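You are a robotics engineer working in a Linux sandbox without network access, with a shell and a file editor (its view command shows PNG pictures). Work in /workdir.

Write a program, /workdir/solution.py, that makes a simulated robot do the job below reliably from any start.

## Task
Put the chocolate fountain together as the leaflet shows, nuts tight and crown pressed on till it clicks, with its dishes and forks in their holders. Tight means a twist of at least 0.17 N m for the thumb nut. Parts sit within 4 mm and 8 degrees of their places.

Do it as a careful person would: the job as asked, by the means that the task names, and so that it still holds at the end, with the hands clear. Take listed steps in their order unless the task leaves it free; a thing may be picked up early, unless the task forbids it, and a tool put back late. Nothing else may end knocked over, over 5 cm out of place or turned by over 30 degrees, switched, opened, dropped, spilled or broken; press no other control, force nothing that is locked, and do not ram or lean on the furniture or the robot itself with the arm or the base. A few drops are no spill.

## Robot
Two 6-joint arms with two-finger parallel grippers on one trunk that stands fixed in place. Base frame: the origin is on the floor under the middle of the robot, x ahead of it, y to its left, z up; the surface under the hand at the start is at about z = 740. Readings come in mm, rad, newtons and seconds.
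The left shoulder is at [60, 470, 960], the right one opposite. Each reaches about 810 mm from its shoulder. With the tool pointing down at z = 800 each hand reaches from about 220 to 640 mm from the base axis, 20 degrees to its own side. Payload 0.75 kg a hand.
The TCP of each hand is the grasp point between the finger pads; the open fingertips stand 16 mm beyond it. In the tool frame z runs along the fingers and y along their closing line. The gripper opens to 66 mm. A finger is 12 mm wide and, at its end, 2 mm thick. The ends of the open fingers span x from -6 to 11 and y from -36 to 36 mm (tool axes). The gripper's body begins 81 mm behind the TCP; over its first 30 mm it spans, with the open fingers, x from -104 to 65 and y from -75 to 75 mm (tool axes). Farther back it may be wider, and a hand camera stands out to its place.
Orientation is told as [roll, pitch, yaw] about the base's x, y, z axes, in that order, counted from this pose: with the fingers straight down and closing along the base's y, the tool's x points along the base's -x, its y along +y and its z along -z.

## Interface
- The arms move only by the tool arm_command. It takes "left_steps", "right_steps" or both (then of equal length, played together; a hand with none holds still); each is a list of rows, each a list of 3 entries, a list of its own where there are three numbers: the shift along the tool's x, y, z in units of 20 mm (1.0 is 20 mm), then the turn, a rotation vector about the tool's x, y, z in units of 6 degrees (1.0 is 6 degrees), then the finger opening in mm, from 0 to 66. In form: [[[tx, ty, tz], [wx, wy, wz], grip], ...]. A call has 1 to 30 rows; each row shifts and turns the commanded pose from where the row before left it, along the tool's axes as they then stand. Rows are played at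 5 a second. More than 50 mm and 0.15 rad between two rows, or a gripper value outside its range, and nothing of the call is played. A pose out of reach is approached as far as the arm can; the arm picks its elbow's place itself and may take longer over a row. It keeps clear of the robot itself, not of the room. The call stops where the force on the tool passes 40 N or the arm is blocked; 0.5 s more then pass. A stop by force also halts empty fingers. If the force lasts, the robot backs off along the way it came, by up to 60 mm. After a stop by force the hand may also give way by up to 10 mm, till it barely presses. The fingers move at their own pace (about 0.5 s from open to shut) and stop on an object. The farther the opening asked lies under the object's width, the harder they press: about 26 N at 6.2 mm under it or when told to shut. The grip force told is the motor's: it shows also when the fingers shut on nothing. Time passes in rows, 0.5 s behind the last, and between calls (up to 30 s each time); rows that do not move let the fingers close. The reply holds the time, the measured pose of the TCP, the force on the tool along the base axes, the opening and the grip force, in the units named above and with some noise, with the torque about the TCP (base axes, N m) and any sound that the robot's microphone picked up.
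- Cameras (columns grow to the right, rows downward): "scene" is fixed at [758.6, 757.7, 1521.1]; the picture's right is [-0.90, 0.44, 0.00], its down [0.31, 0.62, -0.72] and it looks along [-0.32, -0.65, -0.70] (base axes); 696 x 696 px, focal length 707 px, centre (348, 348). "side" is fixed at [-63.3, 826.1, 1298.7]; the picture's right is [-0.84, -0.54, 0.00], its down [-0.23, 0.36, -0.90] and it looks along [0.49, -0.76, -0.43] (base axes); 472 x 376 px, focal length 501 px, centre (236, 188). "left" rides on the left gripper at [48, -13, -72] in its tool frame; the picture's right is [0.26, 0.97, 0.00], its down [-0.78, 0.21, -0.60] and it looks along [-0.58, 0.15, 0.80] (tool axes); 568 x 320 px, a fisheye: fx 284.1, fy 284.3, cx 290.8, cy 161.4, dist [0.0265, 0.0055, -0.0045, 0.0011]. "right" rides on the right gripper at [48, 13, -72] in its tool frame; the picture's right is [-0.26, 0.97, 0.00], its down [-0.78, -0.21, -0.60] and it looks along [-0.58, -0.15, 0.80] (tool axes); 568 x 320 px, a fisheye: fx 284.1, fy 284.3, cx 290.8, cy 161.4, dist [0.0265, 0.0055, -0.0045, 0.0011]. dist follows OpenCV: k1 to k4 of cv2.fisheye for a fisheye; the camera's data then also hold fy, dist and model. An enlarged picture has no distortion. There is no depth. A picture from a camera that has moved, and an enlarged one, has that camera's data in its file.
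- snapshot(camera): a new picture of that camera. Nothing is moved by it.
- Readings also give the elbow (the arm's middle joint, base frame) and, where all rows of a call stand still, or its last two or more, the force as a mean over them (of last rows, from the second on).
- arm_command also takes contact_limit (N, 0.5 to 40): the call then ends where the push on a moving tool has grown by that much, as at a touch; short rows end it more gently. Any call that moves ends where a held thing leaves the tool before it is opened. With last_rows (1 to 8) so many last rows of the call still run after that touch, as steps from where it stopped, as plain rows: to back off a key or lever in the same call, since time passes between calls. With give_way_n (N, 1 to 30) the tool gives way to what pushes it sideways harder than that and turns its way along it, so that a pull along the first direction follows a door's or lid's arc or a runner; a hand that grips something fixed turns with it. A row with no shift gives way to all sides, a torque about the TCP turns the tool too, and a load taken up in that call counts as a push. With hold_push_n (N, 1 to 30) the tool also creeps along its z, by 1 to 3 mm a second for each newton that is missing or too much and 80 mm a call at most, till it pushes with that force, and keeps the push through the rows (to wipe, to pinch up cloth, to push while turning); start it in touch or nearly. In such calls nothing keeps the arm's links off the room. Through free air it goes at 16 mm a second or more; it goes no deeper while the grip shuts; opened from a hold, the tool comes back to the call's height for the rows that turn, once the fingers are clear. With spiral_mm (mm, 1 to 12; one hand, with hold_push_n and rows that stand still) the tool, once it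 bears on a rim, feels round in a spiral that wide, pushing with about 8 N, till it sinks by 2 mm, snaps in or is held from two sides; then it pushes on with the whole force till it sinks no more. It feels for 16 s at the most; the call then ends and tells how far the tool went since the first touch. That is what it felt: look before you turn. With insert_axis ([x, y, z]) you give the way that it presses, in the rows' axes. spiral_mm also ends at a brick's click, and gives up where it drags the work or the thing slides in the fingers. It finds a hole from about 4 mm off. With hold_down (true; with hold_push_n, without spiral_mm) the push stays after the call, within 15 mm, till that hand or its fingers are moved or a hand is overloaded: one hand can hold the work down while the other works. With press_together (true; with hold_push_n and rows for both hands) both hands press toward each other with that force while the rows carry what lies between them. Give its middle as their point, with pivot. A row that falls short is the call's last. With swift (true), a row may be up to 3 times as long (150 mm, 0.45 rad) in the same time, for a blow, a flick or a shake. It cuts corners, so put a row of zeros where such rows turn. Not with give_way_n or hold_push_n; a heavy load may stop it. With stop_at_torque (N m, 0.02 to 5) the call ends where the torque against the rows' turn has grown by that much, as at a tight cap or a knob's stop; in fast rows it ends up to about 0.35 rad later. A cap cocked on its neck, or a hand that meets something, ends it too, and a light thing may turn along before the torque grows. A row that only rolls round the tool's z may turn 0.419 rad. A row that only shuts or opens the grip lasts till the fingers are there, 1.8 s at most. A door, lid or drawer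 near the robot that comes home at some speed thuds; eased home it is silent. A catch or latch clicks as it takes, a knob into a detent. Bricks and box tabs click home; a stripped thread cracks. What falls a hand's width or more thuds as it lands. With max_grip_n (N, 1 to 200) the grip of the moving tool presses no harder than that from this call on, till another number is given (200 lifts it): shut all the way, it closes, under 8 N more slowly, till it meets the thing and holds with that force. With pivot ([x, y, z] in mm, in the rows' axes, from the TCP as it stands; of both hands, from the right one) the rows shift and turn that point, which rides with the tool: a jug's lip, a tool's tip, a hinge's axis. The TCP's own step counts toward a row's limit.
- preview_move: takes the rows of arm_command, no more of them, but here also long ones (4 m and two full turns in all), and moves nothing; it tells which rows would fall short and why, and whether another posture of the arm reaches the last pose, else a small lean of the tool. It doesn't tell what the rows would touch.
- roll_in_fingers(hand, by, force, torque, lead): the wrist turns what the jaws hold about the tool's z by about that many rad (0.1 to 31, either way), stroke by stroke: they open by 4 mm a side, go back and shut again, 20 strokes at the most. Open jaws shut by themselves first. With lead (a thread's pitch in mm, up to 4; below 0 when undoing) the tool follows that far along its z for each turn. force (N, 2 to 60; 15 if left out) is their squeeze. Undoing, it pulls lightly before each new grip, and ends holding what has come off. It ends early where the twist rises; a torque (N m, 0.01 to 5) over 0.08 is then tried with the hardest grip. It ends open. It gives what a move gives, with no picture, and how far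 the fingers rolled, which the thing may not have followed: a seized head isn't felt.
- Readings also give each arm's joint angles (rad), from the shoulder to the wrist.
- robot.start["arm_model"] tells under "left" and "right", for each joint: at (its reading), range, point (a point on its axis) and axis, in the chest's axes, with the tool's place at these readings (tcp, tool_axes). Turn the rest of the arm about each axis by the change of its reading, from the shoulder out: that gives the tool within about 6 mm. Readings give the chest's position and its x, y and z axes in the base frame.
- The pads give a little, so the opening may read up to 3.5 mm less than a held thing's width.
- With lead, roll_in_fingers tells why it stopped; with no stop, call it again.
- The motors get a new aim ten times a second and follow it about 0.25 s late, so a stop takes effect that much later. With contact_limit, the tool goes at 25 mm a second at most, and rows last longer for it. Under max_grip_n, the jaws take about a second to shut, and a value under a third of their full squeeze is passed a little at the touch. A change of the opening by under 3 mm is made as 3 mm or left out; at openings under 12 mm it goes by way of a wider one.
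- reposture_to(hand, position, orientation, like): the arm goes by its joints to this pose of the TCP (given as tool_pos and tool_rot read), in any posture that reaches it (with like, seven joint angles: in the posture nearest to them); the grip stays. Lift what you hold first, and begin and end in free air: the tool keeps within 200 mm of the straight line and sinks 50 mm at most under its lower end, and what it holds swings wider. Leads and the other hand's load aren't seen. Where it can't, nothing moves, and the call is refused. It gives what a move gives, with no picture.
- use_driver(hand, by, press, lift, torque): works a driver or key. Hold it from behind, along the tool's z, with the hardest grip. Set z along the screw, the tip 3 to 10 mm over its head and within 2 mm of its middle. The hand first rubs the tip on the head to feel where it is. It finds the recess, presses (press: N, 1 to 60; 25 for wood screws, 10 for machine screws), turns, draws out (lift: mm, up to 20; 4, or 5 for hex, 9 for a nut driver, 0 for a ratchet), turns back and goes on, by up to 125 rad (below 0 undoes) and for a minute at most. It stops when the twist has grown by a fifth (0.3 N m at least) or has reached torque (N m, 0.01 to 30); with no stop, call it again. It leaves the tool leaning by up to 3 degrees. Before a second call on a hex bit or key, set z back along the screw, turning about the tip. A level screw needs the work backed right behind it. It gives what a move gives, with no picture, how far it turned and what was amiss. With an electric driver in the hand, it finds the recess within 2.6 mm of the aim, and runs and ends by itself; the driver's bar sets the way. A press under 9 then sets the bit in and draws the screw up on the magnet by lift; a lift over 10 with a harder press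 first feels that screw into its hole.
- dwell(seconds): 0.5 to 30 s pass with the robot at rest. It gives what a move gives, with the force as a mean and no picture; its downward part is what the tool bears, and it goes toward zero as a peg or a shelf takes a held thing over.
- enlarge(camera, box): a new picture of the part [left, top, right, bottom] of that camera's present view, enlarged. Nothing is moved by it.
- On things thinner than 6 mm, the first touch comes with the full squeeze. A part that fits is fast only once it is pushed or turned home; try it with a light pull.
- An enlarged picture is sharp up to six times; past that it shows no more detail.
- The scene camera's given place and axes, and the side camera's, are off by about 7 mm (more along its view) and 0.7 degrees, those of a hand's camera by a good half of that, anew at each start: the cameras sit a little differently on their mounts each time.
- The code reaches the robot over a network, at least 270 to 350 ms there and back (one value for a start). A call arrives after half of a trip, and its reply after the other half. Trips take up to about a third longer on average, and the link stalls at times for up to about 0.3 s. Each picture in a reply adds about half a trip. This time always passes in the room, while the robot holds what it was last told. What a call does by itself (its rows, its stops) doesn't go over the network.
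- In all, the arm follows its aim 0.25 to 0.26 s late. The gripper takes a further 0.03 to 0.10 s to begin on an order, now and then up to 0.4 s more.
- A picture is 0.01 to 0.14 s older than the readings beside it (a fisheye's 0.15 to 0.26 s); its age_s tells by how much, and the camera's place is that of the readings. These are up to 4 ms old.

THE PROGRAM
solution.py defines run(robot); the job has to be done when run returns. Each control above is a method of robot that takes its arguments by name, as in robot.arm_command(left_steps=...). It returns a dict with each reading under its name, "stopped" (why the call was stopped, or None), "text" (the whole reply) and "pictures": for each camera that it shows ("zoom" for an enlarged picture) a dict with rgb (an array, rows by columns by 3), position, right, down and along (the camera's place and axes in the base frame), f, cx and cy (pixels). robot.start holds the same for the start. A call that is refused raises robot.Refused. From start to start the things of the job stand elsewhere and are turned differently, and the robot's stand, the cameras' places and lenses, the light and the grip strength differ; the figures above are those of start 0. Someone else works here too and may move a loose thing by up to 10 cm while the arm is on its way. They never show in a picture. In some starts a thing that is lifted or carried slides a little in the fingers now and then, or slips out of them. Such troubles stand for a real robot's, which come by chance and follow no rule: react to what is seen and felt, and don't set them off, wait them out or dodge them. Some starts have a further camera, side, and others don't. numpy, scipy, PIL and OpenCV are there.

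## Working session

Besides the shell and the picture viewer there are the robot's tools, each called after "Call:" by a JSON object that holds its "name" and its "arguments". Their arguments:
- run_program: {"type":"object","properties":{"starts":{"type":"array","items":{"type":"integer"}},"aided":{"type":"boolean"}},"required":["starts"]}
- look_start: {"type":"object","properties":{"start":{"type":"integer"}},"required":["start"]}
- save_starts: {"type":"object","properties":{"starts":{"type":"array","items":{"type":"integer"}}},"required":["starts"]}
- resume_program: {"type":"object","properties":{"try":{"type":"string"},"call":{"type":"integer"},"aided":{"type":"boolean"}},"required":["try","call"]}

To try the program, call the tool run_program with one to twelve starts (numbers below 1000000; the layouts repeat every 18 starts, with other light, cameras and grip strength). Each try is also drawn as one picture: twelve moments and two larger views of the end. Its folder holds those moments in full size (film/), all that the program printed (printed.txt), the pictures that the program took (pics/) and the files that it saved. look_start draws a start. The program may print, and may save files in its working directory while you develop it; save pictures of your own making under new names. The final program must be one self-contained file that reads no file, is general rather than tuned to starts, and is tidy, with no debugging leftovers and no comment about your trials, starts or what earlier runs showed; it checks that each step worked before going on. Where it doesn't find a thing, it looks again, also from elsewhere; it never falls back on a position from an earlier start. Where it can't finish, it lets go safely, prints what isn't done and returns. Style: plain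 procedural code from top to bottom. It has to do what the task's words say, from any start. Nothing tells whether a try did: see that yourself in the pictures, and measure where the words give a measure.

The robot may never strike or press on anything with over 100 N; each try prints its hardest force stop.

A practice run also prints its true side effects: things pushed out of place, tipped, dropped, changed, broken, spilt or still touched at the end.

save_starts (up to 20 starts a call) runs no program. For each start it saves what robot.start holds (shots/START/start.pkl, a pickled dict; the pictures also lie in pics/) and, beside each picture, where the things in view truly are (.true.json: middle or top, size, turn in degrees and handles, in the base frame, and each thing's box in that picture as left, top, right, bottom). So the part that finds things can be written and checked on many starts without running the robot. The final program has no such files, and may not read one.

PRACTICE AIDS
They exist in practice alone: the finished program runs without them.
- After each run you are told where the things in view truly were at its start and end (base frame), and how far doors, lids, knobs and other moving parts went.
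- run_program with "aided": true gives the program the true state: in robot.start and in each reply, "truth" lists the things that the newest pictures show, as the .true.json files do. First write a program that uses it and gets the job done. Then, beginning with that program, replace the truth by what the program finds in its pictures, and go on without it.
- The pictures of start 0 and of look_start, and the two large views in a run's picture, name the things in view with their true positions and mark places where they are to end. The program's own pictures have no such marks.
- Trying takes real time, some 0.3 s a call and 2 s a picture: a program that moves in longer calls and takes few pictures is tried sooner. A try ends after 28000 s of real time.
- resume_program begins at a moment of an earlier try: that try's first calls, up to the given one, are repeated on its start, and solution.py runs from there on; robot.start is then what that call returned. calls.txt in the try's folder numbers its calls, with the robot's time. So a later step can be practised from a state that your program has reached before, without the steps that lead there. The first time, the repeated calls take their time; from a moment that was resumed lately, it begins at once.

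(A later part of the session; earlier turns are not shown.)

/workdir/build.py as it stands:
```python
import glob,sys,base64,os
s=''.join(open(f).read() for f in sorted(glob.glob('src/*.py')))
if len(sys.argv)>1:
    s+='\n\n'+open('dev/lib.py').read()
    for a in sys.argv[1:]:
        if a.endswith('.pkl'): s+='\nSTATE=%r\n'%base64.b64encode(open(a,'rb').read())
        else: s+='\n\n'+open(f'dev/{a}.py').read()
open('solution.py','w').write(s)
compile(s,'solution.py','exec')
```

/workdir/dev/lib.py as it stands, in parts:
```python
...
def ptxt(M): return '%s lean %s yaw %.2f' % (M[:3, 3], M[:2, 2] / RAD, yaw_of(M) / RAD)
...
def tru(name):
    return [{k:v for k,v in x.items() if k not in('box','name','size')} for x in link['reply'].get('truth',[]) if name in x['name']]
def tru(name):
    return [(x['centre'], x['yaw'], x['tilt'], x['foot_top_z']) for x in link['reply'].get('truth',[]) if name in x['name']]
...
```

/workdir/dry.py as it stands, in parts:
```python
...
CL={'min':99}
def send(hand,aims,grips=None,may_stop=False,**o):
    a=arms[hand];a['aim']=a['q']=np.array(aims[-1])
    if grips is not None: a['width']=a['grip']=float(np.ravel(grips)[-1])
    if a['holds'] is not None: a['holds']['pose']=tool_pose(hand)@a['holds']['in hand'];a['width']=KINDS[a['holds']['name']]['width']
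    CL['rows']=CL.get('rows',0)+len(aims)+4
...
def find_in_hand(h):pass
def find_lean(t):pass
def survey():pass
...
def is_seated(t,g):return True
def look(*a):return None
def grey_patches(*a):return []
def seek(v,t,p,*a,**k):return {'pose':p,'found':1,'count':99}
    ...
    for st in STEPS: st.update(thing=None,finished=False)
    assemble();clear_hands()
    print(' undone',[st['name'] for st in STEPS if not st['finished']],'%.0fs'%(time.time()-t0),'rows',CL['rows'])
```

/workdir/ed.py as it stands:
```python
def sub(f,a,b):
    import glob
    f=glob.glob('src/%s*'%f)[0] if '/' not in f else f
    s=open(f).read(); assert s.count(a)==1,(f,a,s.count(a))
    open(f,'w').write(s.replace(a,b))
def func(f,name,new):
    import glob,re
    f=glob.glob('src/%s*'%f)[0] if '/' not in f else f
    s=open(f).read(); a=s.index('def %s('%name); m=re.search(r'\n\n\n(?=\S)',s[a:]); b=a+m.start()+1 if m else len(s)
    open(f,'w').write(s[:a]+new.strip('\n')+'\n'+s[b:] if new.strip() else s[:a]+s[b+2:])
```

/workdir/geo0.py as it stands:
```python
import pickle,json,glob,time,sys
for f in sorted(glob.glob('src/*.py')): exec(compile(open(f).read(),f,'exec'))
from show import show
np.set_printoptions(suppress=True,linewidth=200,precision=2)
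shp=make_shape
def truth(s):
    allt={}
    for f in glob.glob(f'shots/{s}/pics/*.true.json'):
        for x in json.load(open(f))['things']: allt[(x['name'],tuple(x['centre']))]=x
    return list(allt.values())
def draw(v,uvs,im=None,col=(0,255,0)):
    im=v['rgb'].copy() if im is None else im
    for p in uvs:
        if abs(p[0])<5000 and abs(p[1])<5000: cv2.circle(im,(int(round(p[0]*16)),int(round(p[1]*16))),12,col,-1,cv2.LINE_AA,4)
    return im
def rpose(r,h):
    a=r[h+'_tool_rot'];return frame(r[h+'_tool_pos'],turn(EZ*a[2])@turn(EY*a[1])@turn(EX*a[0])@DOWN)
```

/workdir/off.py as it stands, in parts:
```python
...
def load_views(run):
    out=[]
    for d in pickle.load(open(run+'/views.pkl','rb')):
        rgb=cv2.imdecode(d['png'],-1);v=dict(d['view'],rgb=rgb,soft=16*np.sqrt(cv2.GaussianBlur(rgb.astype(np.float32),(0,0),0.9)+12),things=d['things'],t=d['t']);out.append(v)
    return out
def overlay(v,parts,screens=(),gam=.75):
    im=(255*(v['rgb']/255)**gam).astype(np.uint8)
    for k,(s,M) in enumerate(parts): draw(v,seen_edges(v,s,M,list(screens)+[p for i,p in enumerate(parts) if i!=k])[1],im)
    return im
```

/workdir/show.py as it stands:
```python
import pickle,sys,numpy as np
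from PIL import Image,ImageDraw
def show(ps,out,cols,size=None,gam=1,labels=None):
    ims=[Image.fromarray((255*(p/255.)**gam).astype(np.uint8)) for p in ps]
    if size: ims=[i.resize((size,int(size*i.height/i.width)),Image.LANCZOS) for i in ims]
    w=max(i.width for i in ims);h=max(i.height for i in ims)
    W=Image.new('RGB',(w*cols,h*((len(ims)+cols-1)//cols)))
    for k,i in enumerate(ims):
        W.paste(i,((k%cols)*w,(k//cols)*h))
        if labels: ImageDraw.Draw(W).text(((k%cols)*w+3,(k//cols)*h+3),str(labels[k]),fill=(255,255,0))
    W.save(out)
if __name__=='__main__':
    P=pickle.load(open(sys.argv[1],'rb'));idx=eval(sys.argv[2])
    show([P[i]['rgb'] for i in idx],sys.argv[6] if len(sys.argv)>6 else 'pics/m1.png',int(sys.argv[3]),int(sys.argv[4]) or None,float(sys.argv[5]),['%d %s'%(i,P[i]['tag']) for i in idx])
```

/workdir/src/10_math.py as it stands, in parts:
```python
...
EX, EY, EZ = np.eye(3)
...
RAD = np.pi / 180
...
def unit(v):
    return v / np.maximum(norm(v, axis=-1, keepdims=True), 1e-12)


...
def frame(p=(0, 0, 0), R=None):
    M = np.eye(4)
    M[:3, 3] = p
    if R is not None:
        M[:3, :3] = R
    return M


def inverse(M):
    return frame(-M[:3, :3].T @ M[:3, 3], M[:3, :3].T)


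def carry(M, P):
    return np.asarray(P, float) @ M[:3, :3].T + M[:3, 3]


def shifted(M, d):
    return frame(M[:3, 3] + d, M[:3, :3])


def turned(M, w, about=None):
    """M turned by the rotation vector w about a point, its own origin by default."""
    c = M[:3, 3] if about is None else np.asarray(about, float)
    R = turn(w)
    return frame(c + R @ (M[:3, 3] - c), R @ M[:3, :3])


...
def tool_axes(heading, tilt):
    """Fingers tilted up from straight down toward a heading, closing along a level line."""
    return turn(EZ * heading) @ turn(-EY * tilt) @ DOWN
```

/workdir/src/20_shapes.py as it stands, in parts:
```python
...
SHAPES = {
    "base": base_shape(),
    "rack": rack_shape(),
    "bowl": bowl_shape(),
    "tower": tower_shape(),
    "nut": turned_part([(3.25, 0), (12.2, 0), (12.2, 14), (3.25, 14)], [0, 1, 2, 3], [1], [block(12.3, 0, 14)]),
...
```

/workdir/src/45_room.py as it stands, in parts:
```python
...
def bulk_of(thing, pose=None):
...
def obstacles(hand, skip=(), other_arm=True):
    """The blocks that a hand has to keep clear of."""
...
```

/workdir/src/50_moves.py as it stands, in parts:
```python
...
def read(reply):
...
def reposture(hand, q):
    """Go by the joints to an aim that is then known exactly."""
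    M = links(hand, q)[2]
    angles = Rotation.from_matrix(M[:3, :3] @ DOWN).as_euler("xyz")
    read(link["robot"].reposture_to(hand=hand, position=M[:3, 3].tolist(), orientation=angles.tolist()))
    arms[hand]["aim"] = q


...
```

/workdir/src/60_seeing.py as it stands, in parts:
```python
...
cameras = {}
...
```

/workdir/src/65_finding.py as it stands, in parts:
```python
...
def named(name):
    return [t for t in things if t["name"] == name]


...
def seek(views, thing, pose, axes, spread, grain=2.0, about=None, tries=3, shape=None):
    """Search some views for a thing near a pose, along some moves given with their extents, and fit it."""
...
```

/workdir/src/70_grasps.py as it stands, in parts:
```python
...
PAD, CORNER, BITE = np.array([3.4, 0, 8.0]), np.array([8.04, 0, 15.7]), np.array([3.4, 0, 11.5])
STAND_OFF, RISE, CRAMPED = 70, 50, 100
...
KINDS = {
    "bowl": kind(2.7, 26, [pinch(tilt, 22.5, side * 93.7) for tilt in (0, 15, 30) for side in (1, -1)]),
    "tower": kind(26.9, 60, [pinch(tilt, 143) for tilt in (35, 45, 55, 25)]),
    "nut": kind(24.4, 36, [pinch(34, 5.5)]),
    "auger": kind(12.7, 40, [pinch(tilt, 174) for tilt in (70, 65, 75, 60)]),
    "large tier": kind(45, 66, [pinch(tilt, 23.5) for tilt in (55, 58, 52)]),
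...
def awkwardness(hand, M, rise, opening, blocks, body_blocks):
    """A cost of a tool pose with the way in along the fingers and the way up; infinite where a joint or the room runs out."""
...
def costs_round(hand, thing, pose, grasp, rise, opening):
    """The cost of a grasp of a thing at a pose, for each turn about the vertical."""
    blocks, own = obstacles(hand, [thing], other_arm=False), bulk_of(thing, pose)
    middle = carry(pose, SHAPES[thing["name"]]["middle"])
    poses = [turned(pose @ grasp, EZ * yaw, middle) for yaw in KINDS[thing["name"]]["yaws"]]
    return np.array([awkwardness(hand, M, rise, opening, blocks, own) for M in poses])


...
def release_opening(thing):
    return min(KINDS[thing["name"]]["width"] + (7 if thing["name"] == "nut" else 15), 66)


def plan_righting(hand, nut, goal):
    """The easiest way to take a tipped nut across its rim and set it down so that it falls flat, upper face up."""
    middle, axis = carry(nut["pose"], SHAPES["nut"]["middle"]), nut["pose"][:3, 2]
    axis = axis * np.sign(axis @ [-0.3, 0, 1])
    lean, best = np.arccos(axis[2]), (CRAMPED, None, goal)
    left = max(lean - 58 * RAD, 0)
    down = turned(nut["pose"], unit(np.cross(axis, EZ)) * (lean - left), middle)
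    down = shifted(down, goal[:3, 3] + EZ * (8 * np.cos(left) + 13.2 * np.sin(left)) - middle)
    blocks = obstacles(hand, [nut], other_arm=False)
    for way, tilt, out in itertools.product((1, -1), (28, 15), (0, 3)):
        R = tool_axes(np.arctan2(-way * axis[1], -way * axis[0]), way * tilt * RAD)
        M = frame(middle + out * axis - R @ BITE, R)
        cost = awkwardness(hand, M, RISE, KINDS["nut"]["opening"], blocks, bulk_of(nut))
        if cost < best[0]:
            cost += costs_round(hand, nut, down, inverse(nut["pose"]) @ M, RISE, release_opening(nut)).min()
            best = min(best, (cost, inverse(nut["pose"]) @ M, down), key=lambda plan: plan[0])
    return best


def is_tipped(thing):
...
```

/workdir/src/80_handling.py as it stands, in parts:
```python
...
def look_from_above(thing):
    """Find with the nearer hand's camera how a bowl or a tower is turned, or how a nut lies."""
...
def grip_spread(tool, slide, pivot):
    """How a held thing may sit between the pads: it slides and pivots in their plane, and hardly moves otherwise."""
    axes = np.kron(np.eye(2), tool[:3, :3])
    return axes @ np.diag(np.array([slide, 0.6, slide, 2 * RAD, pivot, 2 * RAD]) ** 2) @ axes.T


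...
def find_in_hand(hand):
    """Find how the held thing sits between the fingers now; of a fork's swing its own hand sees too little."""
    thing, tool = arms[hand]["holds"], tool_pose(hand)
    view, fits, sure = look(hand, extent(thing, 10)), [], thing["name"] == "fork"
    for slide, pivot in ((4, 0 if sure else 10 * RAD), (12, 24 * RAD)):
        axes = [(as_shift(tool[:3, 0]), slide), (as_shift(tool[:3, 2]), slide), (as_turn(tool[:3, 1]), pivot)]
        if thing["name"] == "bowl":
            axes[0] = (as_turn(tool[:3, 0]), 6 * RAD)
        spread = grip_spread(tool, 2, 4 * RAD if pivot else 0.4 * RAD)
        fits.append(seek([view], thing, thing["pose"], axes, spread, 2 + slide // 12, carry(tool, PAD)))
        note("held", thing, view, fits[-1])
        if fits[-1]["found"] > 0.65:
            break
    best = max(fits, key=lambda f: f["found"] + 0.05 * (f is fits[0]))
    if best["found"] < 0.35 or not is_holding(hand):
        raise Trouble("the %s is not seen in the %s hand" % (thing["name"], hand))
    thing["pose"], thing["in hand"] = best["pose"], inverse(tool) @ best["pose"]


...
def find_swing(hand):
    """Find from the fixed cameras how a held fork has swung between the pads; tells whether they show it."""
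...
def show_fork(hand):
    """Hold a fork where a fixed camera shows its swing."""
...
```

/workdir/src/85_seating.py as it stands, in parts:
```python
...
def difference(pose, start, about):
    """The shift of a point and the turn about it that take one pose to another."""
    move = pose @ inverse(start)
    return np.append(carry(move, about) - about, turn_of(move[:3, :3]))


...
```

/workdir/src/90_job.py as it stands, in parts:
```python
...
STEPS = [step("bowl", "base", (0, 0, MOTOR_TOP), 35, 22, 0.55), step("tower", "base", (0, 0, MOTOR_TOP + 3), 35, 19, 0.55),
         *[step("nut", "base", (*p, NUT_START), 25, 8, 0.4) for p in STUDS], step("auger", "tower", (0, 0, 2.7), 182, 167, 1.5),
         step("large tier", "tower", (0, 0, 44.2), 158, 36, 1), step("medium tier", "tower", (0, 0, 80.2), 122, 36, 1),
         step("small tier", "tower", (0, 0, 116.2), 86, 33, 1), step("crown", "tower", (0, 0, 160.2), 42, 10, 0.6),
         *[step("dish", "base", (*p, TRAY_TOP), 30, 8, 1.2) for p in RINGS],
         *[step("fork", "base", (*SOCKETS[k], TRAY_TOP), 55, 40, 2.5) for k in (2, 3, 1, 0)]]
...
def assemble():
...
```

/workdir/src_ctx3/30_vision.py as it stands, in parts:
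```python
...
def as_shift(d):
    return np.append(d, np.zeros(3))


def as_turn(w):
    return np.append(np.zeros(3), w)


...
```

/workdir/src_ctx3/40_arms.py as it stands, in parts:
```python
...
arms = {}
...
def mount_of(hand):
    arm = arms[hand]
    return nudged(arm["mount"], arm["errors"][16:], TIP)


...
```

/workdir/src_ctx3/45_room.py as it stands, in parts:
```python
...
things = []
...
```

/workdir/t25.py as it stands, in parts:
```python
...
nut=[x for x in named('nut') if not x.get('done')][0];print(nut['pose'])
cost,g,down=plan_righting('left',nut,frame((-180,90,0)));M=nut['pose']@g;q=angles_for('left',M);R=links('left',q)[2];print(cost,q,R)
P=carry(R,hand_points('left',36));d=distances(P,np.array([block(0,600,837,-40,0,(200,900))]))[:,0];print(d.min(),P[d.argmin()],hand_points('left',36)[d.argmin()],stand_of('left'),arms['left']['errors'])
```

View /workdir/pics/m1.png

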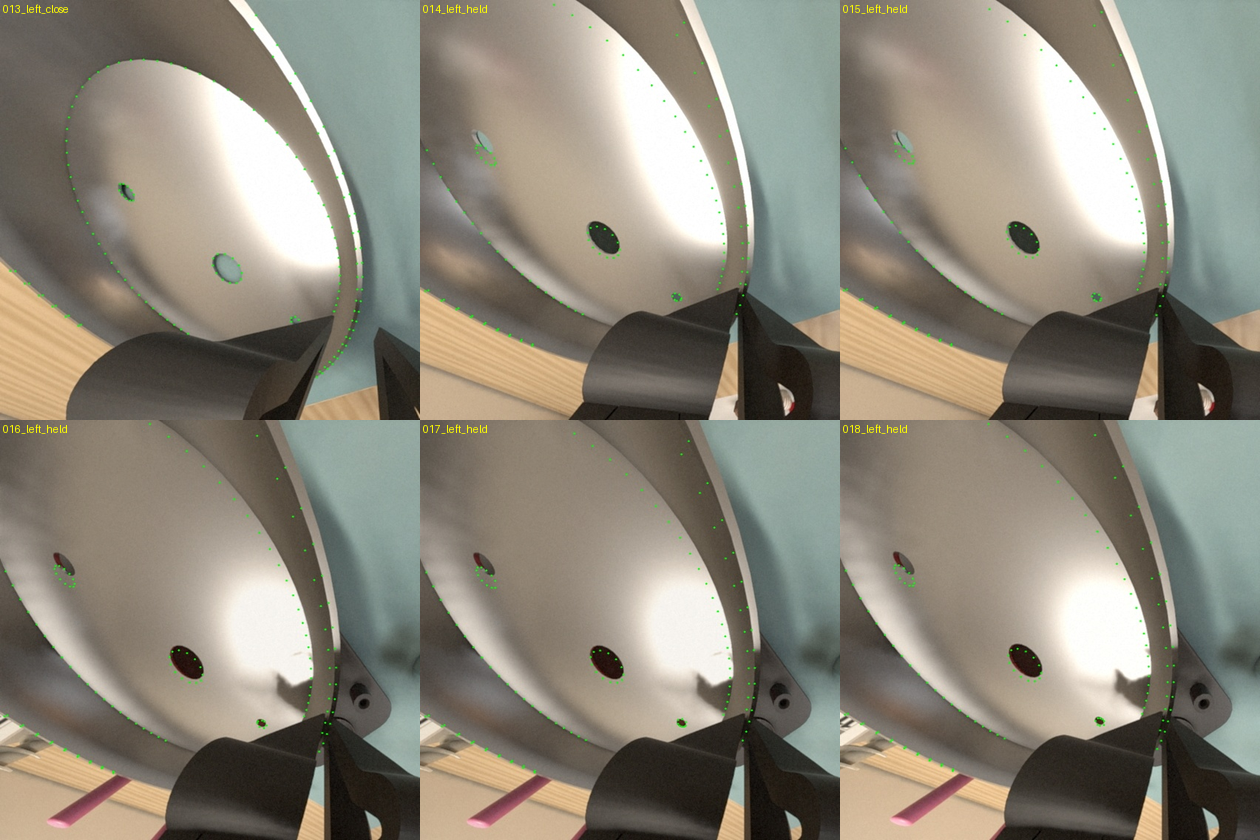

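```bash
cd /workdir && cat > t26.py <<'E'
exec(open('off.py').read())
from show import show
V=load_views('runs/035_start8')
a,t,c,n,_,*more=pickle.load(open('runs/035_start8/cp_cal.pkl','rb'));arms.update(a);cameras.update(c)
ims=[]
for v in V:
    if v['name']=='left' and 110<v['t']<120:
        things[:]=[{'name':n,'pose':p} for n,p in v['things']]
        bowl=named('bowl')[0]
        tool=v['pose']@inverse(mount_of('left'))
        t0=time.time()
        axes=[(as_turn(tool[:3,0]),6*RAD),(as_turn(tool[:3,1]),10*RAD),(as_turn(tool[:3,2]),6*RAD),(as_shift(tool[:3,2]),4)]
        b=seek([v],bowl,bowl['pose'],axes,grip_spread(tool,2,4*RAD),2,carry(tool,PAD))
        d=difference(inverse(tool)@b['pose'],inverse(tool)@bowl['pose'],PAD)
        print(v['id'],v['t'],b['found'],b['count'],d[:3],d[3:]/RAD,ptxt(b['pose']) if 'ptxt' in globals() else b['pose'][:3,2:].T,time.time()-t0)
        ims.append(overlay(v,[(SHAPES['bowl'],b['pose'])]))
show(ims,'pics/m1.png',4,350,1)
E
python3 t26.py
```

```text
21 111.5 0.7446787775887386 124 [-0.59  0.69 -0.91] [-1.8  -0.18  3.38] [[  0.04  -0.02   1.  ]
 [ 74.06 324.61  40.59]] 0.35109901428222656
22 119.1 0.8240554901961614 122 [-0.43  0.89 -2.4 ] [-0.5  -0.99  2.63] [[-0.   -0.03  1.  ]
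 [-3.54  1.24 98.84]] 0.33220887184143066
```

```bash
cd /workdir && python3 - <<'E'
exec(open('ed.py').read())
sub('80','''            axes[0] = (as_turn(tool[:3, 0]), 6 * RAD)''','''            axes[:1] = [(as_turn(tool[:3, k]), 6 * RAD) for k in (0, 2)]''')
func('70','plan_righting','''
def plan_righting(hand, nut, goal):
    """The easiest way to take a tipped nut across its rim and set it down so that it falls flat, upper face up."""
    middle, axis = carry(nut["pose"], SHAPES["nut"]["middle"]), nut["pose"][:3, 2]
    axis = axis * np.sign(axis @ [-0.3, 0, 1])
    lean, best = np.arccos(axis[2]), (CRAMPED, None, goal)
    blocks = obstacles(hand, [nut], other_arm=False)
    for way, tilt, out in itertools.product((1, -1), (28, 20, 14), (0, 3)):
        left = max(lean - (tilt + 36) * RAD, 0)
        down = turned(nut["pose"], unit(np.cross(axis, EZ)) * (lean - left), middle)
        down = shifted(down, goal[:3, 3] + EZ * (8 * np.cos(left) + 13.2 * np.sin(left)) - middle)
        R = tool_axes(np.arctan2(-way * axis[1], -way * axis[0]), way * tilt * RAD)
        M = frame(middle + out * axis - R @ BITE, R)
        cost = awkwardness(hand, M, RISE, KINDS["nut"]["opening"], blocks, bulk_of(nut)) + 2 * left
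        if cost < best[0]:
            cost += costs_round(hand, nut, down, inverse(nut["pose"]) @ M, RISE, release_opening(nut)).min()
            best = min(best, (cost, inverse(nut["pose"]) @ M, down), key=lambda plan: plan[0])
    return best
''')
E
python3 build.py; cat geo0.py | head -30; python3 - <<'E'
import json,glob
for s in (0,6,8,9,10,11,13,15):
    T={}
    for f in glob.glob('/workdir/shots/%d/pics/*.true.json'%s):
        for x in json.load(open(f))['things']:
            if 'nut' in x['name'] or 'base' in x['name']: T[tuple(x['centre'])]=x
    print(s,[(x['centre'],x['yaw'],x['tilt'],x['size']) for x in T.values()])
E
```

```text
import pickle,json,glob,time,sys
for f in sorted(glob.glob('src/*.py')): exec(compile(open(f).read(),f,'exec'))
from show import show
np.set_printoptions(suppress=True,linewidth=200,precision=2)
shp=make_shape
def truth(s):
    allt={}
    for f in glob.glob(f'shots/{s}/pics/*.true.json'):
        for x in json.load(open(f))['things']: allt[(x['name'],tuple(x['centre']))]=x
    return list(allt.values())
def draw(v,uvs,im=None,col=(0,255,0)):
    im=v['rgb'].copy() if im is None else im
    for p in uvs:
        if abs(p[0])<5000 and abs(p[1])<5000: cv2.circle(im,(int(round(p[0]*16)),int(round(p[1]*16))),12,col,-1,cv2.LINE_AA,4)
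    return im
def rpose(r,h):
    a=r[h+'_tool_rot'];return frame(r[h+'_tool_pos'],turn(EZ*a[2])@turn(EY*a[1])@turn(EX*a[0])@DOWN)
0 [([292.0, 195.0, 753.0], 79.0, 45, [25.0, 25.0, 14.0]), ([308.0, 245.0, 759.0], -57.0, 0, [25.0, 25.0, 14.0]), ([515.0, 30.0, 798.0], -90.0, 0, [380.0, 176.0, 92.0])]
6 [([290.0, 123.0, 753.0], -14.0, 39, [25.0, 25.0, 14.0]), ([305.0, 385.0, 759.0], 42.0, 0, [25.0, 25.0, 14.0]), ([515.0, 30.0, 798.0], -90.0, 0, [380.0, 176.0, 92.0])]
8 [([284.0, 252.0, 753.0], -86.0, 90, [25.0, 25.0, 14.0]), ([309.0, 318.0, 759.0], -10.0, 0, [25.0, 25.0, 14.0]), ([515.0, 30.0, 798.0], -90.0, 0, [380.0, 176.0, 92.0])]
9 [([287.0, 120.0, 752.0], 88.0, 90, [25.0, 25.0, 14.0]), ([344.0, 358.0, 759.0], -7.0, 0, [25.0, 25.0, 14.0]), ([515.0, -20.0, 798.0], -90.0, 0, [380.0, 176.0, 92.0])]
10 [([291.0, 98.0, 753.0], 80.0, 40, [25.0, 25.0, 14.0]), ([410.0, 283.0, 759.0], 159.0, 0, [25.0, 25.0, 14.0]), ([515.0, 30.0, 798.0], -90.0, 0, [380.0, 176.0, 92.0])]
11 [([399.0, 35.0, 759.0], 18.0, 0, [25.0, 25.0, 14.0]), ([279.0, 160.0, 753.0], -90.0, 90, [25.0, 25.0, 14.0]), ([515.0, 30.0, 798.0], -90.0, 0, [380.0, 176.0, 92.0])]
13 [([280.0, -40.0, 752.0], 92.0, 90, [25.0, 25.0, 14.0]), ([440.0, 262.0, 759.0], 171.0, 0, [25.0, 25.0, 14.0]), ([515.0, 30.0, 798.0], -90.0, 0, [380.0, 176.0, 92.0])]
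15 [([397.0, 176.0, 759.0], -49.0, 0, [25.0, 25.0, 14.0]), ([284.0, 22.0, 752.0], 88.0, 90, [25.0, 25.0, 14.0]), ([515.0, 30.0, 798.0], -90.0, 0, [380.0, 176.0, 92.0])]
```

```bash
cd /workdir && python3 - <<'E'
exec(open('ed.py').read())
s=open('dry.py').read()
s=s.replace("def find_lean(t):pass","def find_lean(t,h=()):pass\ndef show_fork(h):pass\ndef find_swing(h):return True\ndef reposture(h,q):pass\ndef tru(n):return []")
s=s.replace("def send(hand,aims,grips=None,may_stop=False,**o):","def send(hand,aims,grips=None):")
s=s.replace("def look(*a):return None","def look(*a):return None\ndef look_from_above(t):pass")
s=s.replace("    assemble();","    del STEPS[int(sys.argv[2]) if len(sys.argv)>2 else 99:]\n    assemble();")
open('dry.py','w').write(s)
E
(python3 dry.py "[0,6,8,9]" 4 > /tmp/d1.txt 2>&1 & python3 dry.py "[10,11,13,15]" 4 > /tmp/d2.txt 2>&1; wait); cat /tmp/d1.txt /tmp/d2.txt
```

```text
start 0
   PLAN bowl left direct 1.1 [ 34. 354.   0.] [ 0.  0. 70.]
   PLAN tower left direct 1.1 [-196.  355.    0.] [ 0.  0. 73.]
   PLAN nut left direct 4.6 [-207.  215.    0.] [ 0. 56. 84.]
   strokes [ -67. -113.]
The left nut is as tight as the fingers can make it, which may be too little.
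   PLAN nut left relay 10.8 [-218.05  165.     -3.95] [-180.   90.    1.]
   PLAN nut right direct 5.0 [-180.   90.    0.] [  0. -56.  84.]
   strokes [103.  67.]
The right nut is as tight as the fingers can make it, which may be too little.
 undone [] 22s rows 994
start 6
   PLAN bowl left direct 1.7 [102. 326.   0.] [ 0.  0. 70.]
   PLAN tower left direct 1.4 [-93. 339.   0.] [ 0.  0. 73.]
   PLAN nut left direct 5.1 [-210.  355.    0.] [ 0. 56. 84.]
   strokes [ -67. -113.]
The left nut is as tight as the fingers can make it, which may be too little.
   PLAN nut left relay 9.8 [-220.59   93.     -4.44] [-180.   30.    1.]
   PLAN nut right direct 4.9 [-180.   30.    0.] [  0. -56.  84.]
   strokes [103.  67.]
The right nut is as tight as the fingers can make it, which may be too little.
 undone [] 24s rows 999
start 8
   PLAN bowl left direct 1.2 [ 82. 328.   0.] [ 0.  0. 70.]
   PLAN tower left direct 0.8 [-120.  362.    0.] [ 0.  0. 73.]
   PLAN nut left direct 4.8 [-206.  288.    0.] [ 0. 56. 84.]
   strokes [ -67. -113.]
The left nut is as tight as the fingers can make it, which may be too little.
   PLAN nut left relay 11.8 [-224.  222.    1.] [-135.5    60.      9.25]
   PLAN nut right direct 5.0 [-140.   60.    0.] [  0. -56.  84.]
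   strokes [103.  67.]
The right nut is as tight as the fingers can make it, which may be too little.
 undone [] 23s rows 1017
start 9
   PLAN bowl left direct 1.7 [ 96. 372.   0.] [ 0.  0. 70.]
   PLAN tower left direct 1.1 [-137.  266.    0.] [ 0.  0. 73.]
   PLAN nut left direct 4.9 [-171.  378.    0.] [ 0. 56. 84.]
   strokes [ -67. -107.]
The left nut is as tight as the fingers can make it, which may be too little.
   PLAN nut left relay 10.0 [-221.  140.   -0.] [-175.5   120.      9.25]
   PLAN nut right direct 4.7 [-180.  120.    0.] [  0. -56.  84.]
   strokes [113.  67.]
The right nut is as tight as the fingers can make it, which may be too little.
 undone [] 28s rows 1000
start 10
   PLAN bowl left direct 1.3 [ 65. 355.   0.] [ 0.  0. 70.]
   PLAN tower left direct 0.7 [-129.  372.    0.] [ 0.  0. 73.]
   PLAN nut left direct 4.4 [-105.  253.    0.] [ 0. 56. 84.]
   strokes [ -67. -113.]
The left nut is as tight as the fingers can make it, which may be too little.
   PLAN nut left relay 9.8 [-219.5    68.     -4.36] [-180.   60.    1.]
   PLAN nut right direct 5.0 [-180.   60.    0.] [  0. -56.  84.]
   strokes [103.  67.]
The right nut is as tight as the fingers can make it, which may be too little.
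 undone [] 24s rows 967
start 11
   PLAN bowl left direct 1.1 [ 50. 362.   0.] [ 0.  0. 70.]
   PLAN tower left direct 1.0 [-140.  340.    0.] [ 0.  0. 73.]
   PLAN nut left relay 9.7 [-229.  130.    1.] [-175.5   150.      9.25]
   PLAN nut left direct 4.4 [-180.  150.    0.] [ 0. 56. 84.]
   strokes [ -67. -113.]
The left nut is as tight as the fingers can make it, which may be too little.
   PLAN nut right direct 5.0 [-116.    5.    0.] [  0. -56.  84.]
   strokes [103.  67.]
The right nut is as tight as the fingers can make it, which may be too little.
 undone [] 19s rows 958
start 13
   PLAN bowl left direct 1.2 [ 26. 371.   0.] [ 0.  0. 70.]
   PLAN tower left direct 1.0 [-140.  340.    0.] [ 0.  0. 73.]
   PLAN nut left direct 4.4 [-75. 232.   0.] [ 0. 56. 84.]
   strokes [ -67. -113.]
The left nut is as tight as the fingers can make it, which may be too little.
   PLAN nut left relay 11.0 [-228.  -70.   -0.] [-175.5    90.      9.25]
   PLAN nut right direct 5.1 [-180.   90.    0.] [  0. -56.  84.]
   strokes [103.  67.]
The right nut is as tight as the fingers can make it, which may be too little.
 undone [] 16s rows 981
start 15
   PLAN bowl left direct 1.2 [ 60. 358.   0.] [ 0.  0. 70.]
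   PLAN tower left direct 1.4 [-164.  296.    0.] [ 0.  0. 73.]
   PLAN nut left direct 4.4 [-118.  146.    0.] [ 0. 56. 84.]
   strokes [ -67. -113.]
The left nut is as tight as the fingers can make it, which may be too little.
   PLAN nut left relay 10.2 [-224.   -8.   -0.] [-175.5    90.      9.25]
   PLAN nut right direct 5.0 [-180.   90.    0.] [  0. -56.  84.]
   strokes [103.  67.]
The right nut is as tight as the fingers can make it, which may be too little.
 undone [] 17s rows 1002
```

```bash
cd /workdir && python3 build.py full
```

```text
(no output)
```

Call:
{"name": "run_program", "arguments": {"starts": [26,45,65,85,105,24,46,20,39,58,77,97]}}

```text
start 26: the program ran to its end; ended at 1331 s after 676 calls; force stops 0; side effects: none; picture: runs/037_start26/film.png
truly, at the start (base frame, mm): fountain bowl middle [597.0, 358.0, 770.0], turned -69.0 degrees; fountain tower middle [395.0, 392.0, 837.0], turned -99.0 degrees; fountain auger middle [660.0, -30.0, 845.0], turned -90.0 degrees; large fountain tier middle [617.0, -256.0, 769.0], turned -91.0 degrees; medium fountain tier middle [443.0, -448.0, 769.0], turned -12.0 degrees; small fountain tier middle [354.0, -165.0, 769.0], turned -7.0 degrees; sprinkle dish middle [380.0, -48.0, 770.0], turned 149.0 degrees; sprinkle dish middle [310.0, -277.0, 770.0], turned 118.0 degrees; dipping fork middle [658.0, 208.0, 831.0], turned -90.0 degrees; dipping fork middle [660.0, 153.0, 831.0], turned -90.0 degrees; dipping fork middle [658.0, 88.0, 831.0], turned -90.0 degrees; dipping fork middle [658.0, 28.0, 831.0], turned -90.0 degrees; thumb nut middle [284.0, 251.0, 753.0], turned -86.0 degrees; thumb nut middle [309.0, 318.0, 759.0], turned -10.0 degrees; fountain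 crown middle [372.0, 191.0, 775.0], turned 21.0 degrees; fountain base middle [515.0, 30.0, 798.0], turned -90.0 degrees
truly, at the end (base frame, mm): fountain bowl middle [514.0, 30.0, 840.0], turned -89.0 degrees; fountain tower middle [514.0, 30.0, 910.0], turned -89.0 degrees; fountain auger middle [515.0, 31.0, 921.0], turned -119.0 degrees; large fountain tier middle [514.0, 30.0, 886.0], turned -75.0 degrees; medium fountain tier middle [443.0, -449.0, 769.0], turned -12.0 degrees; small fountain tier middle [354.0, -166.0, 769.0], turned -7.0 degrees; sprinkle dish middle [380.0, -49.0, 770.0], turned 149.0 degrees; sprinkle dish middle [310.0, -278.0, 770.0], turned 118.0 degrees; dipping fork middle [658.0, 204.0, 831.0], turned -97.0 degrees; dipping fork middle [662.0, 154.0, 831.0], turned -97.0 degrees; dipping fork middle [658.0, 84.0, 831.0], turned -96.0 degrees; dipping fork middle [658.0, 24.0, 831.0], turned -97.0 degrees; thumb nut middle [514.0, -27.0, 837.0], turned 130.0 degrees; thumb nut middle [514.0, 85.0, 837.0], turned 22.0 degrees; fountain crown middle [372.0, 190.0, 775.0], turned 21.0 degrees
RED auger [ -1.53   0.75 170.42] [0.23 0.17] True
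[1220] peck aim [0. 0.] hover [ -0.75  -0.45 169.11] got [ -1.53   0.13 160.77] [-1.9 -1.9 -3.3]
[1230] measure auger side o149 0.59 n16 [ 1.68  2.26 75.7 ] lean [-0.56 -0.1 ] yaw -29.78
[1230] MEASURED auger [1.35 1.69 0.12] [-0.4  -0.19] True
[1238] MEASURED auger [1.77 1.52 0.51] [-0.26 -0.12] True
[1238] CHECKPOINT 04p call 631
[1249] CHECKPOINT 04 call 634
[1249] BASE 0.73 910 [-0.02 -0.   -0.  ] lean [-0.  0.] yaw -0.01
[1249] PLAN large tier right direct 3.7 [ 101.08 -286.62    0.13] [ -0.17   0.75 117.12]
[1259] close large tier right o153 0.77 n239 [ 101.35 -286.07    0.2 ] lean [-0.14 -0.07] yaw -0.41
[1262] close large tier right o154 0.75 n215 [ 101.31 -286.17    0.09] lean [-0.02  0.01] yaw -0.41
[1269] miss [0.26 0.27 0.04] width 45.4
[1272] held large tier right o155 0.79 n161 [ 102.63 -286.03   50.21] lean [-0.47  0.08] yaw -0.37
[1279] held large tier right o156 0.74 n159 [ -0.86   0.19 271.3 ] lean [0.27 0.33] yaw 15.19
[1279] MEASURED large tier [  0.43   0.17 154.41] [0.28 0.49] True
[1286] measure large tier right o161 0.42 n133 [ -0.13  -0.1  158.73] lean [0.65 0.86] yaw 15.06
[1286] MEASURED large tier [-0.04  0.17 42.17] [-0.29 -0.14] True
[1294] peck aim [0. 0.] hover [-0.07  0.02 39.74] got [-0.45  0.16 30.26] [ 2.   1.1 -1.5]
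[1297] MEASURED large tier [0.7  0.27 0.39] [-0.09  0.05] True
[1304] MEASURED large tier [0.47 0.26 0.1 ] [-0.1   0.12] True
[1304] CHECKPOINT 05p call 666
[1313] CHECKPOINT 05 call 668
[1313] BASE 0.73 908 [ 0.02  0.02 -0.  ] lean [-0.  0.] yaw 0.00
[1313] PLAN medium tier right direct 3.2 [ -74.67 -478.3    -0.38] [ -0.1    0.83 153.12]
   TEXT ['the right wrist leant on something, up to 11 N', 'stops so far: 1'] ['the right wrist leant on something, up to 11 N', 'stops so far']
[1319] TROUBLE the right arm was stopped in row 14 (right hand): the arm was blocked; the commanded pose is now the measured one
   TEXT ['stops so far: 1'] ['stops so far']
   TEXT ['stops so far: 1'] ['stops so far']
[1325] BASE 0.73 909 [ 0.01  0.   -0.  ] lean [-0.  0.] yaw 0.01
[1325] PLAN medium tier right direct 3.2 [ -74.77 -478.29   -0.38] [ -0.1    0.83 153.12]
   TEXT ['the right wrist leant on something, up to 15 N', 'stops so far: 2'] ['the right wrist leant on something, up to 15 N', 'stops so far']
[1331] TROUBLE the right arm was stopped in row 15 (right hand): the arm was blocked; the commanded pose is now the measured one
[1331] CHECKPOINT trouble call 676
ENOUGH

start 45: the program ran to its end; ended at 2104 s after 1121 calls; force stops 0; side effects: none; picture: runs/037_start45/film.png
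truly, at the start (base frame, mm): fountain bowl middle [611.0, 352.0, 770.0], turned 69.0 degrees; fountain tower middle [378.0, 246.0, 837.0], turned -27.0 degrees; fountain auger middle [660.0, -80.0, 845.0], turned -90.0 degrees; large fountain tier middle [572.0, -307.0, 769.0], turned -95.0 degrees; medium fountain tier middle [535.0, -490.0, 769.0], turned -61.0 degrees; small fountain tier middle [340.0, -289.0, 769.0], turned -142.0 degrees; sprinkle dish middle [333.0, -76.0, 770.0], turned 76.0 degrees; sprinkle dish middle [445.0, -354.0, 770.0], turned -151.0 degrees; dipping fork middle [658.0, 158.0, 831.0], turned -90.0 degrees; dipping fork middle [660.0, 103.0, 831.0], turned -90.0 degrees; dipping fork middle [658.0, 38.0, 831.0], turned -90.0 degrees; dipping fork middle [658.0, -22.0, 831.0], turned -90.0 degrees; thumb nut middle [287.0, 120.0, 752.0], turned 88.0 degrees; thumb nut middle [344.0, 358.0, 759.0], turned -7.0 degrees; fountain crown middle [320.0, -1.0, 775.0], turned -109.0 degrees; fountain base middle [515.0, -20.0, 798.0], turned -90.0 degrees
truly, at the end (base frame, mm): fountain bowl middle [515.0, -22.0, 840.0], turned 91.0 degrees; fountain tower middle [515.0, -22.0, 910.0], turned -89.0 degrees; fountain auger middle [516.0, -22.0, 921.0], turned -121.0 degrees; large fountain tier middle [515.0, -22.0, 886.0], turned -65.0 degrees; medium fountain tier middle [515.0, -22.0, 922.0], turned 14.0 degrees; small fountain tier middle [515.0, -22.0, 958.0], turned -66.0 degrees; sprinkle dish middle [516.0, 129.0, 782.0], turned 46.0 degrees; sprinkle dish middle [515.0, -174.0, 782.0], turned -16.0 degrees; dipping fork middle [451.0, -148.0, 843.0], turned -81.0 degrees; dipping fork middle [576.0, -147.0, 843.0], turned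 -139.0 degrees; dipping fork middle [454.0, 97.0, 843.0], turned -130.0 degrees; dipping fork middle [665.0, -25.0, 831.0], turned -83.0 degrees; thumb nut middle [515.0, -79.0, 837.0], turned -148.0 degrees; thumb nut middle [515.0, 33.0, 837.0], turned 17.0 degrees; fountain crown middle [515.0, -22.0, 1008.0], turned -47.0 degrees
o far: 1'] ['stops so far']
   TEXT ['stops so far: 1'] ['stops so far']
   TEXT ['stops so far: 1'] ['stops so far']
[2039] miss [-0.37  0.71 -0.72] width 10.4
   TEXT ['stops so far: 1'] ['stops so far']
[2042] held fork left o324 0.95 n62 [144.31  64.51  52.76] lean [-1.37 -5.3 ] yaw -7.33
   TEXT ['stops so far: 1'] ['stops so far']
   TEXT ['stops so far: 1'] ['stops so far']
[2053] swing fork scene o325 0.85 n177 [-128.07  229.08  108.07] lean [-1.04 -0.54] yaw 90.24
[2053] swing fork side o326 0.85 n177 [-128.07  229.08  108.07] lean [-1.04 -0.54] yaw 90.24
   TEXT ['stops so far: 1'] ['stops so far']
   TEXT ['stops so far: 1'] ['stops so far']
[2065] held fork left o327 0.88 n63 [-62.31 125.18  67.  ] lean [-0.64 -0.28] yaw -40.13
[2065] swing fork side o328 0.78 n50 [-62.18 123.62  68.09] lean [-0.67  0.06] yaw -40.13
[2065] MEASURED fork [ 2.24 -0.54 56.15] [-0.64 -0.12] True
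   TEXT ['stops so far: 1'] ['stops so far']
   TEXT ['stops so far: 1'] ['stops so far']
[2072] swing fork side o332 0.89 n50 [-64.01 124.76  56.13] lean [-0.01 -0.19] yaw -40.21
[2072] MEASURED fork [ 0.2   1.04 44.65] [-0.01 -0.22] True
   TEXT ['stops so far: 1'] ['stops so far']
[2078] peck aim [0. 0.] hover [ 0.2   1.04 44.65] got [ 0.79 -0.1  33.69] [ 2.   0.1 -0.1]
   TEXT ['stops so far: 1'] ['stops so far']
[2081] swing fork side o336 0.93 n34 [-63.6  122.96  11.77] lean [-0.07  0.51] yaw -39.75
[2081] measure fork scene o337 0.00 n0 [-63.6  122.96  11.77] lean [-0.07  0.51] yaw -39.75
[2081] MEASURED fork [ 0.56 -1.16 -0.41] [-0.01  0.5 ] True
   TEXT ['stops so far: 1'] ['stops so far']
   TEXT ['stops so far: 1'] ['stops so far']
[2089] lean fork scene o340 0.89 n131 [-64.8  124.31  11.98] lean [ 1.95 -2.86] yaw -39.32
[2089] lean fork left o341 0.89 n131 [-64.8  124.31  11.98] lean [ 1.95 -2.86] yaw -39.32
[2089] lean fork side o342 0.89 n131 [-64.8  124.31  11.98] lean [ 1.95 -2.86] yaw -39.32
[2089] MEASURED fork [-0.42  0.1   0.1 ] [ 1.98 -2.98] True
[2089] CHECKPOINT 13p call 1113
   TEXT ['stops so far: 1'] ['stops so far']
   TEXT ['stops so far: 1'] ['stops so far']
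[2100] CHECKPOINT 13 call 1115
[2100] BASE 0.81 625 [-0.01  0.01 -0.  ] lean [-0. -0.] yaw -0.01
[2100] TROUBLE the fork is not to be found
[2100] BASE 0.81 624 [ 0.01 -0.02 -0.  ] lean [-0. -0.] yaw -0.00
[2100] TROUBLE the fork is not to be found
[2100] BASE 0.81 624 [ 0. -0. -0.] lean [-0.  0.] yaw 0.00
[2100] TROUBLE the fork is not to be found
[2100] CHECKPOINT trouble call 1121
ENOUGH

start 65: the program ran to its end; ended at 193 s after 77 calls; force stops 0; side effects: none; picture: runs/037_start65/film.png
truly, at the start (base frame, mm): fountain bowl middle [565.0, 392.0, 770.0], turned -111.0 degrees; fountain tower middle [375.0, 370.0, 837.0], turned -90.0 degrees; fountain auger middle [660.0, -30.0, 845.0], turned -90.0 degrees; large fountain tier middle [595.0, -280.0, 769.0], turned -90.0 degrees; medium fountain tier middle [526.0, -426.0, 769.0], turned 97.0 degrees; small fountain tier middle [425.0, -245.0, 769.0], turned -90.0 degrees; sprinkle dish middle [349.0, -76.0, 770.0], turned -139.0 degrees; sprinkle dish middle [370.0, -329.0, 770.0], turned 0.0 degrees; dipping fork middle [659.0, 208.0, 831.0], turned -90.0 degrees; dipping fork middle [660.0, 150.0, 831.0], turned -90.0 degrees; dipping fork middle [659.0, 88.0, 831.0], turned -90.0 degrees; dipping fork middle [659.0, 28.0, 831.0], turned -90.0 degrees; thumb nut middle [399.0, 35.0, 759.0], turned 18.0 degrees; thumb nut middle [279.0, 160.0, 753.0], turned -90.0 degrees; fountain crown middle [302.0, -214.0, 775.0], turned 168.0 degrees; fountain base middle [515.0, 30.0, 798.0], turned -90.0 degrees
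truly, at the end (base frame, mm): fountain bowl middle [507.0, 379.0, 770.0], turned -112.0 degrees; fountain tower middle [375.0, 370.0, 837.0], turned -90.0 degrees; fountain auger middle [660.0, -30.0, 845.0], turned -90.0 degrees; large fountain tier middle [595.0, -280.0, 769.0], turned -90.0 degrees; medium fountain tier middle [526.0, -426.0, 769.0], turned 97.0 degrees; small fountain tier middle [425.0, -245.0, 769.0], turned -90.0 degrees; sprinkle dish middle [349.0, -76.0, 770.0], turned -139.0 degrees; sprinkle dish middle [370.0, -329.0, 770.0], turned 0.0 degrees; dipping fork middle [659.0, 208.0, 831.0], turned -90.0 degrees; dipping fork middle [660.0, 150.0, 831.0], turned -90.0 degrees; dipping fork middle [659.0, 88.0, 831.0], turned -90.0 degrees; dipping fork middle [659.0, 28.0, 831.0], turned -90.0 degrees; thumb nut middle [399.0, 35.0, 759.0], turned 18.0 degrees; thumb nut middle [279.0, 160.0, 753.0], turned -90.0 degrees; fountain crown middle [302.0, -214.0, 775.0], turned 168.0 degrees; truffle middle [550.0, 733.0, 748.0], turned 36.0 degrees
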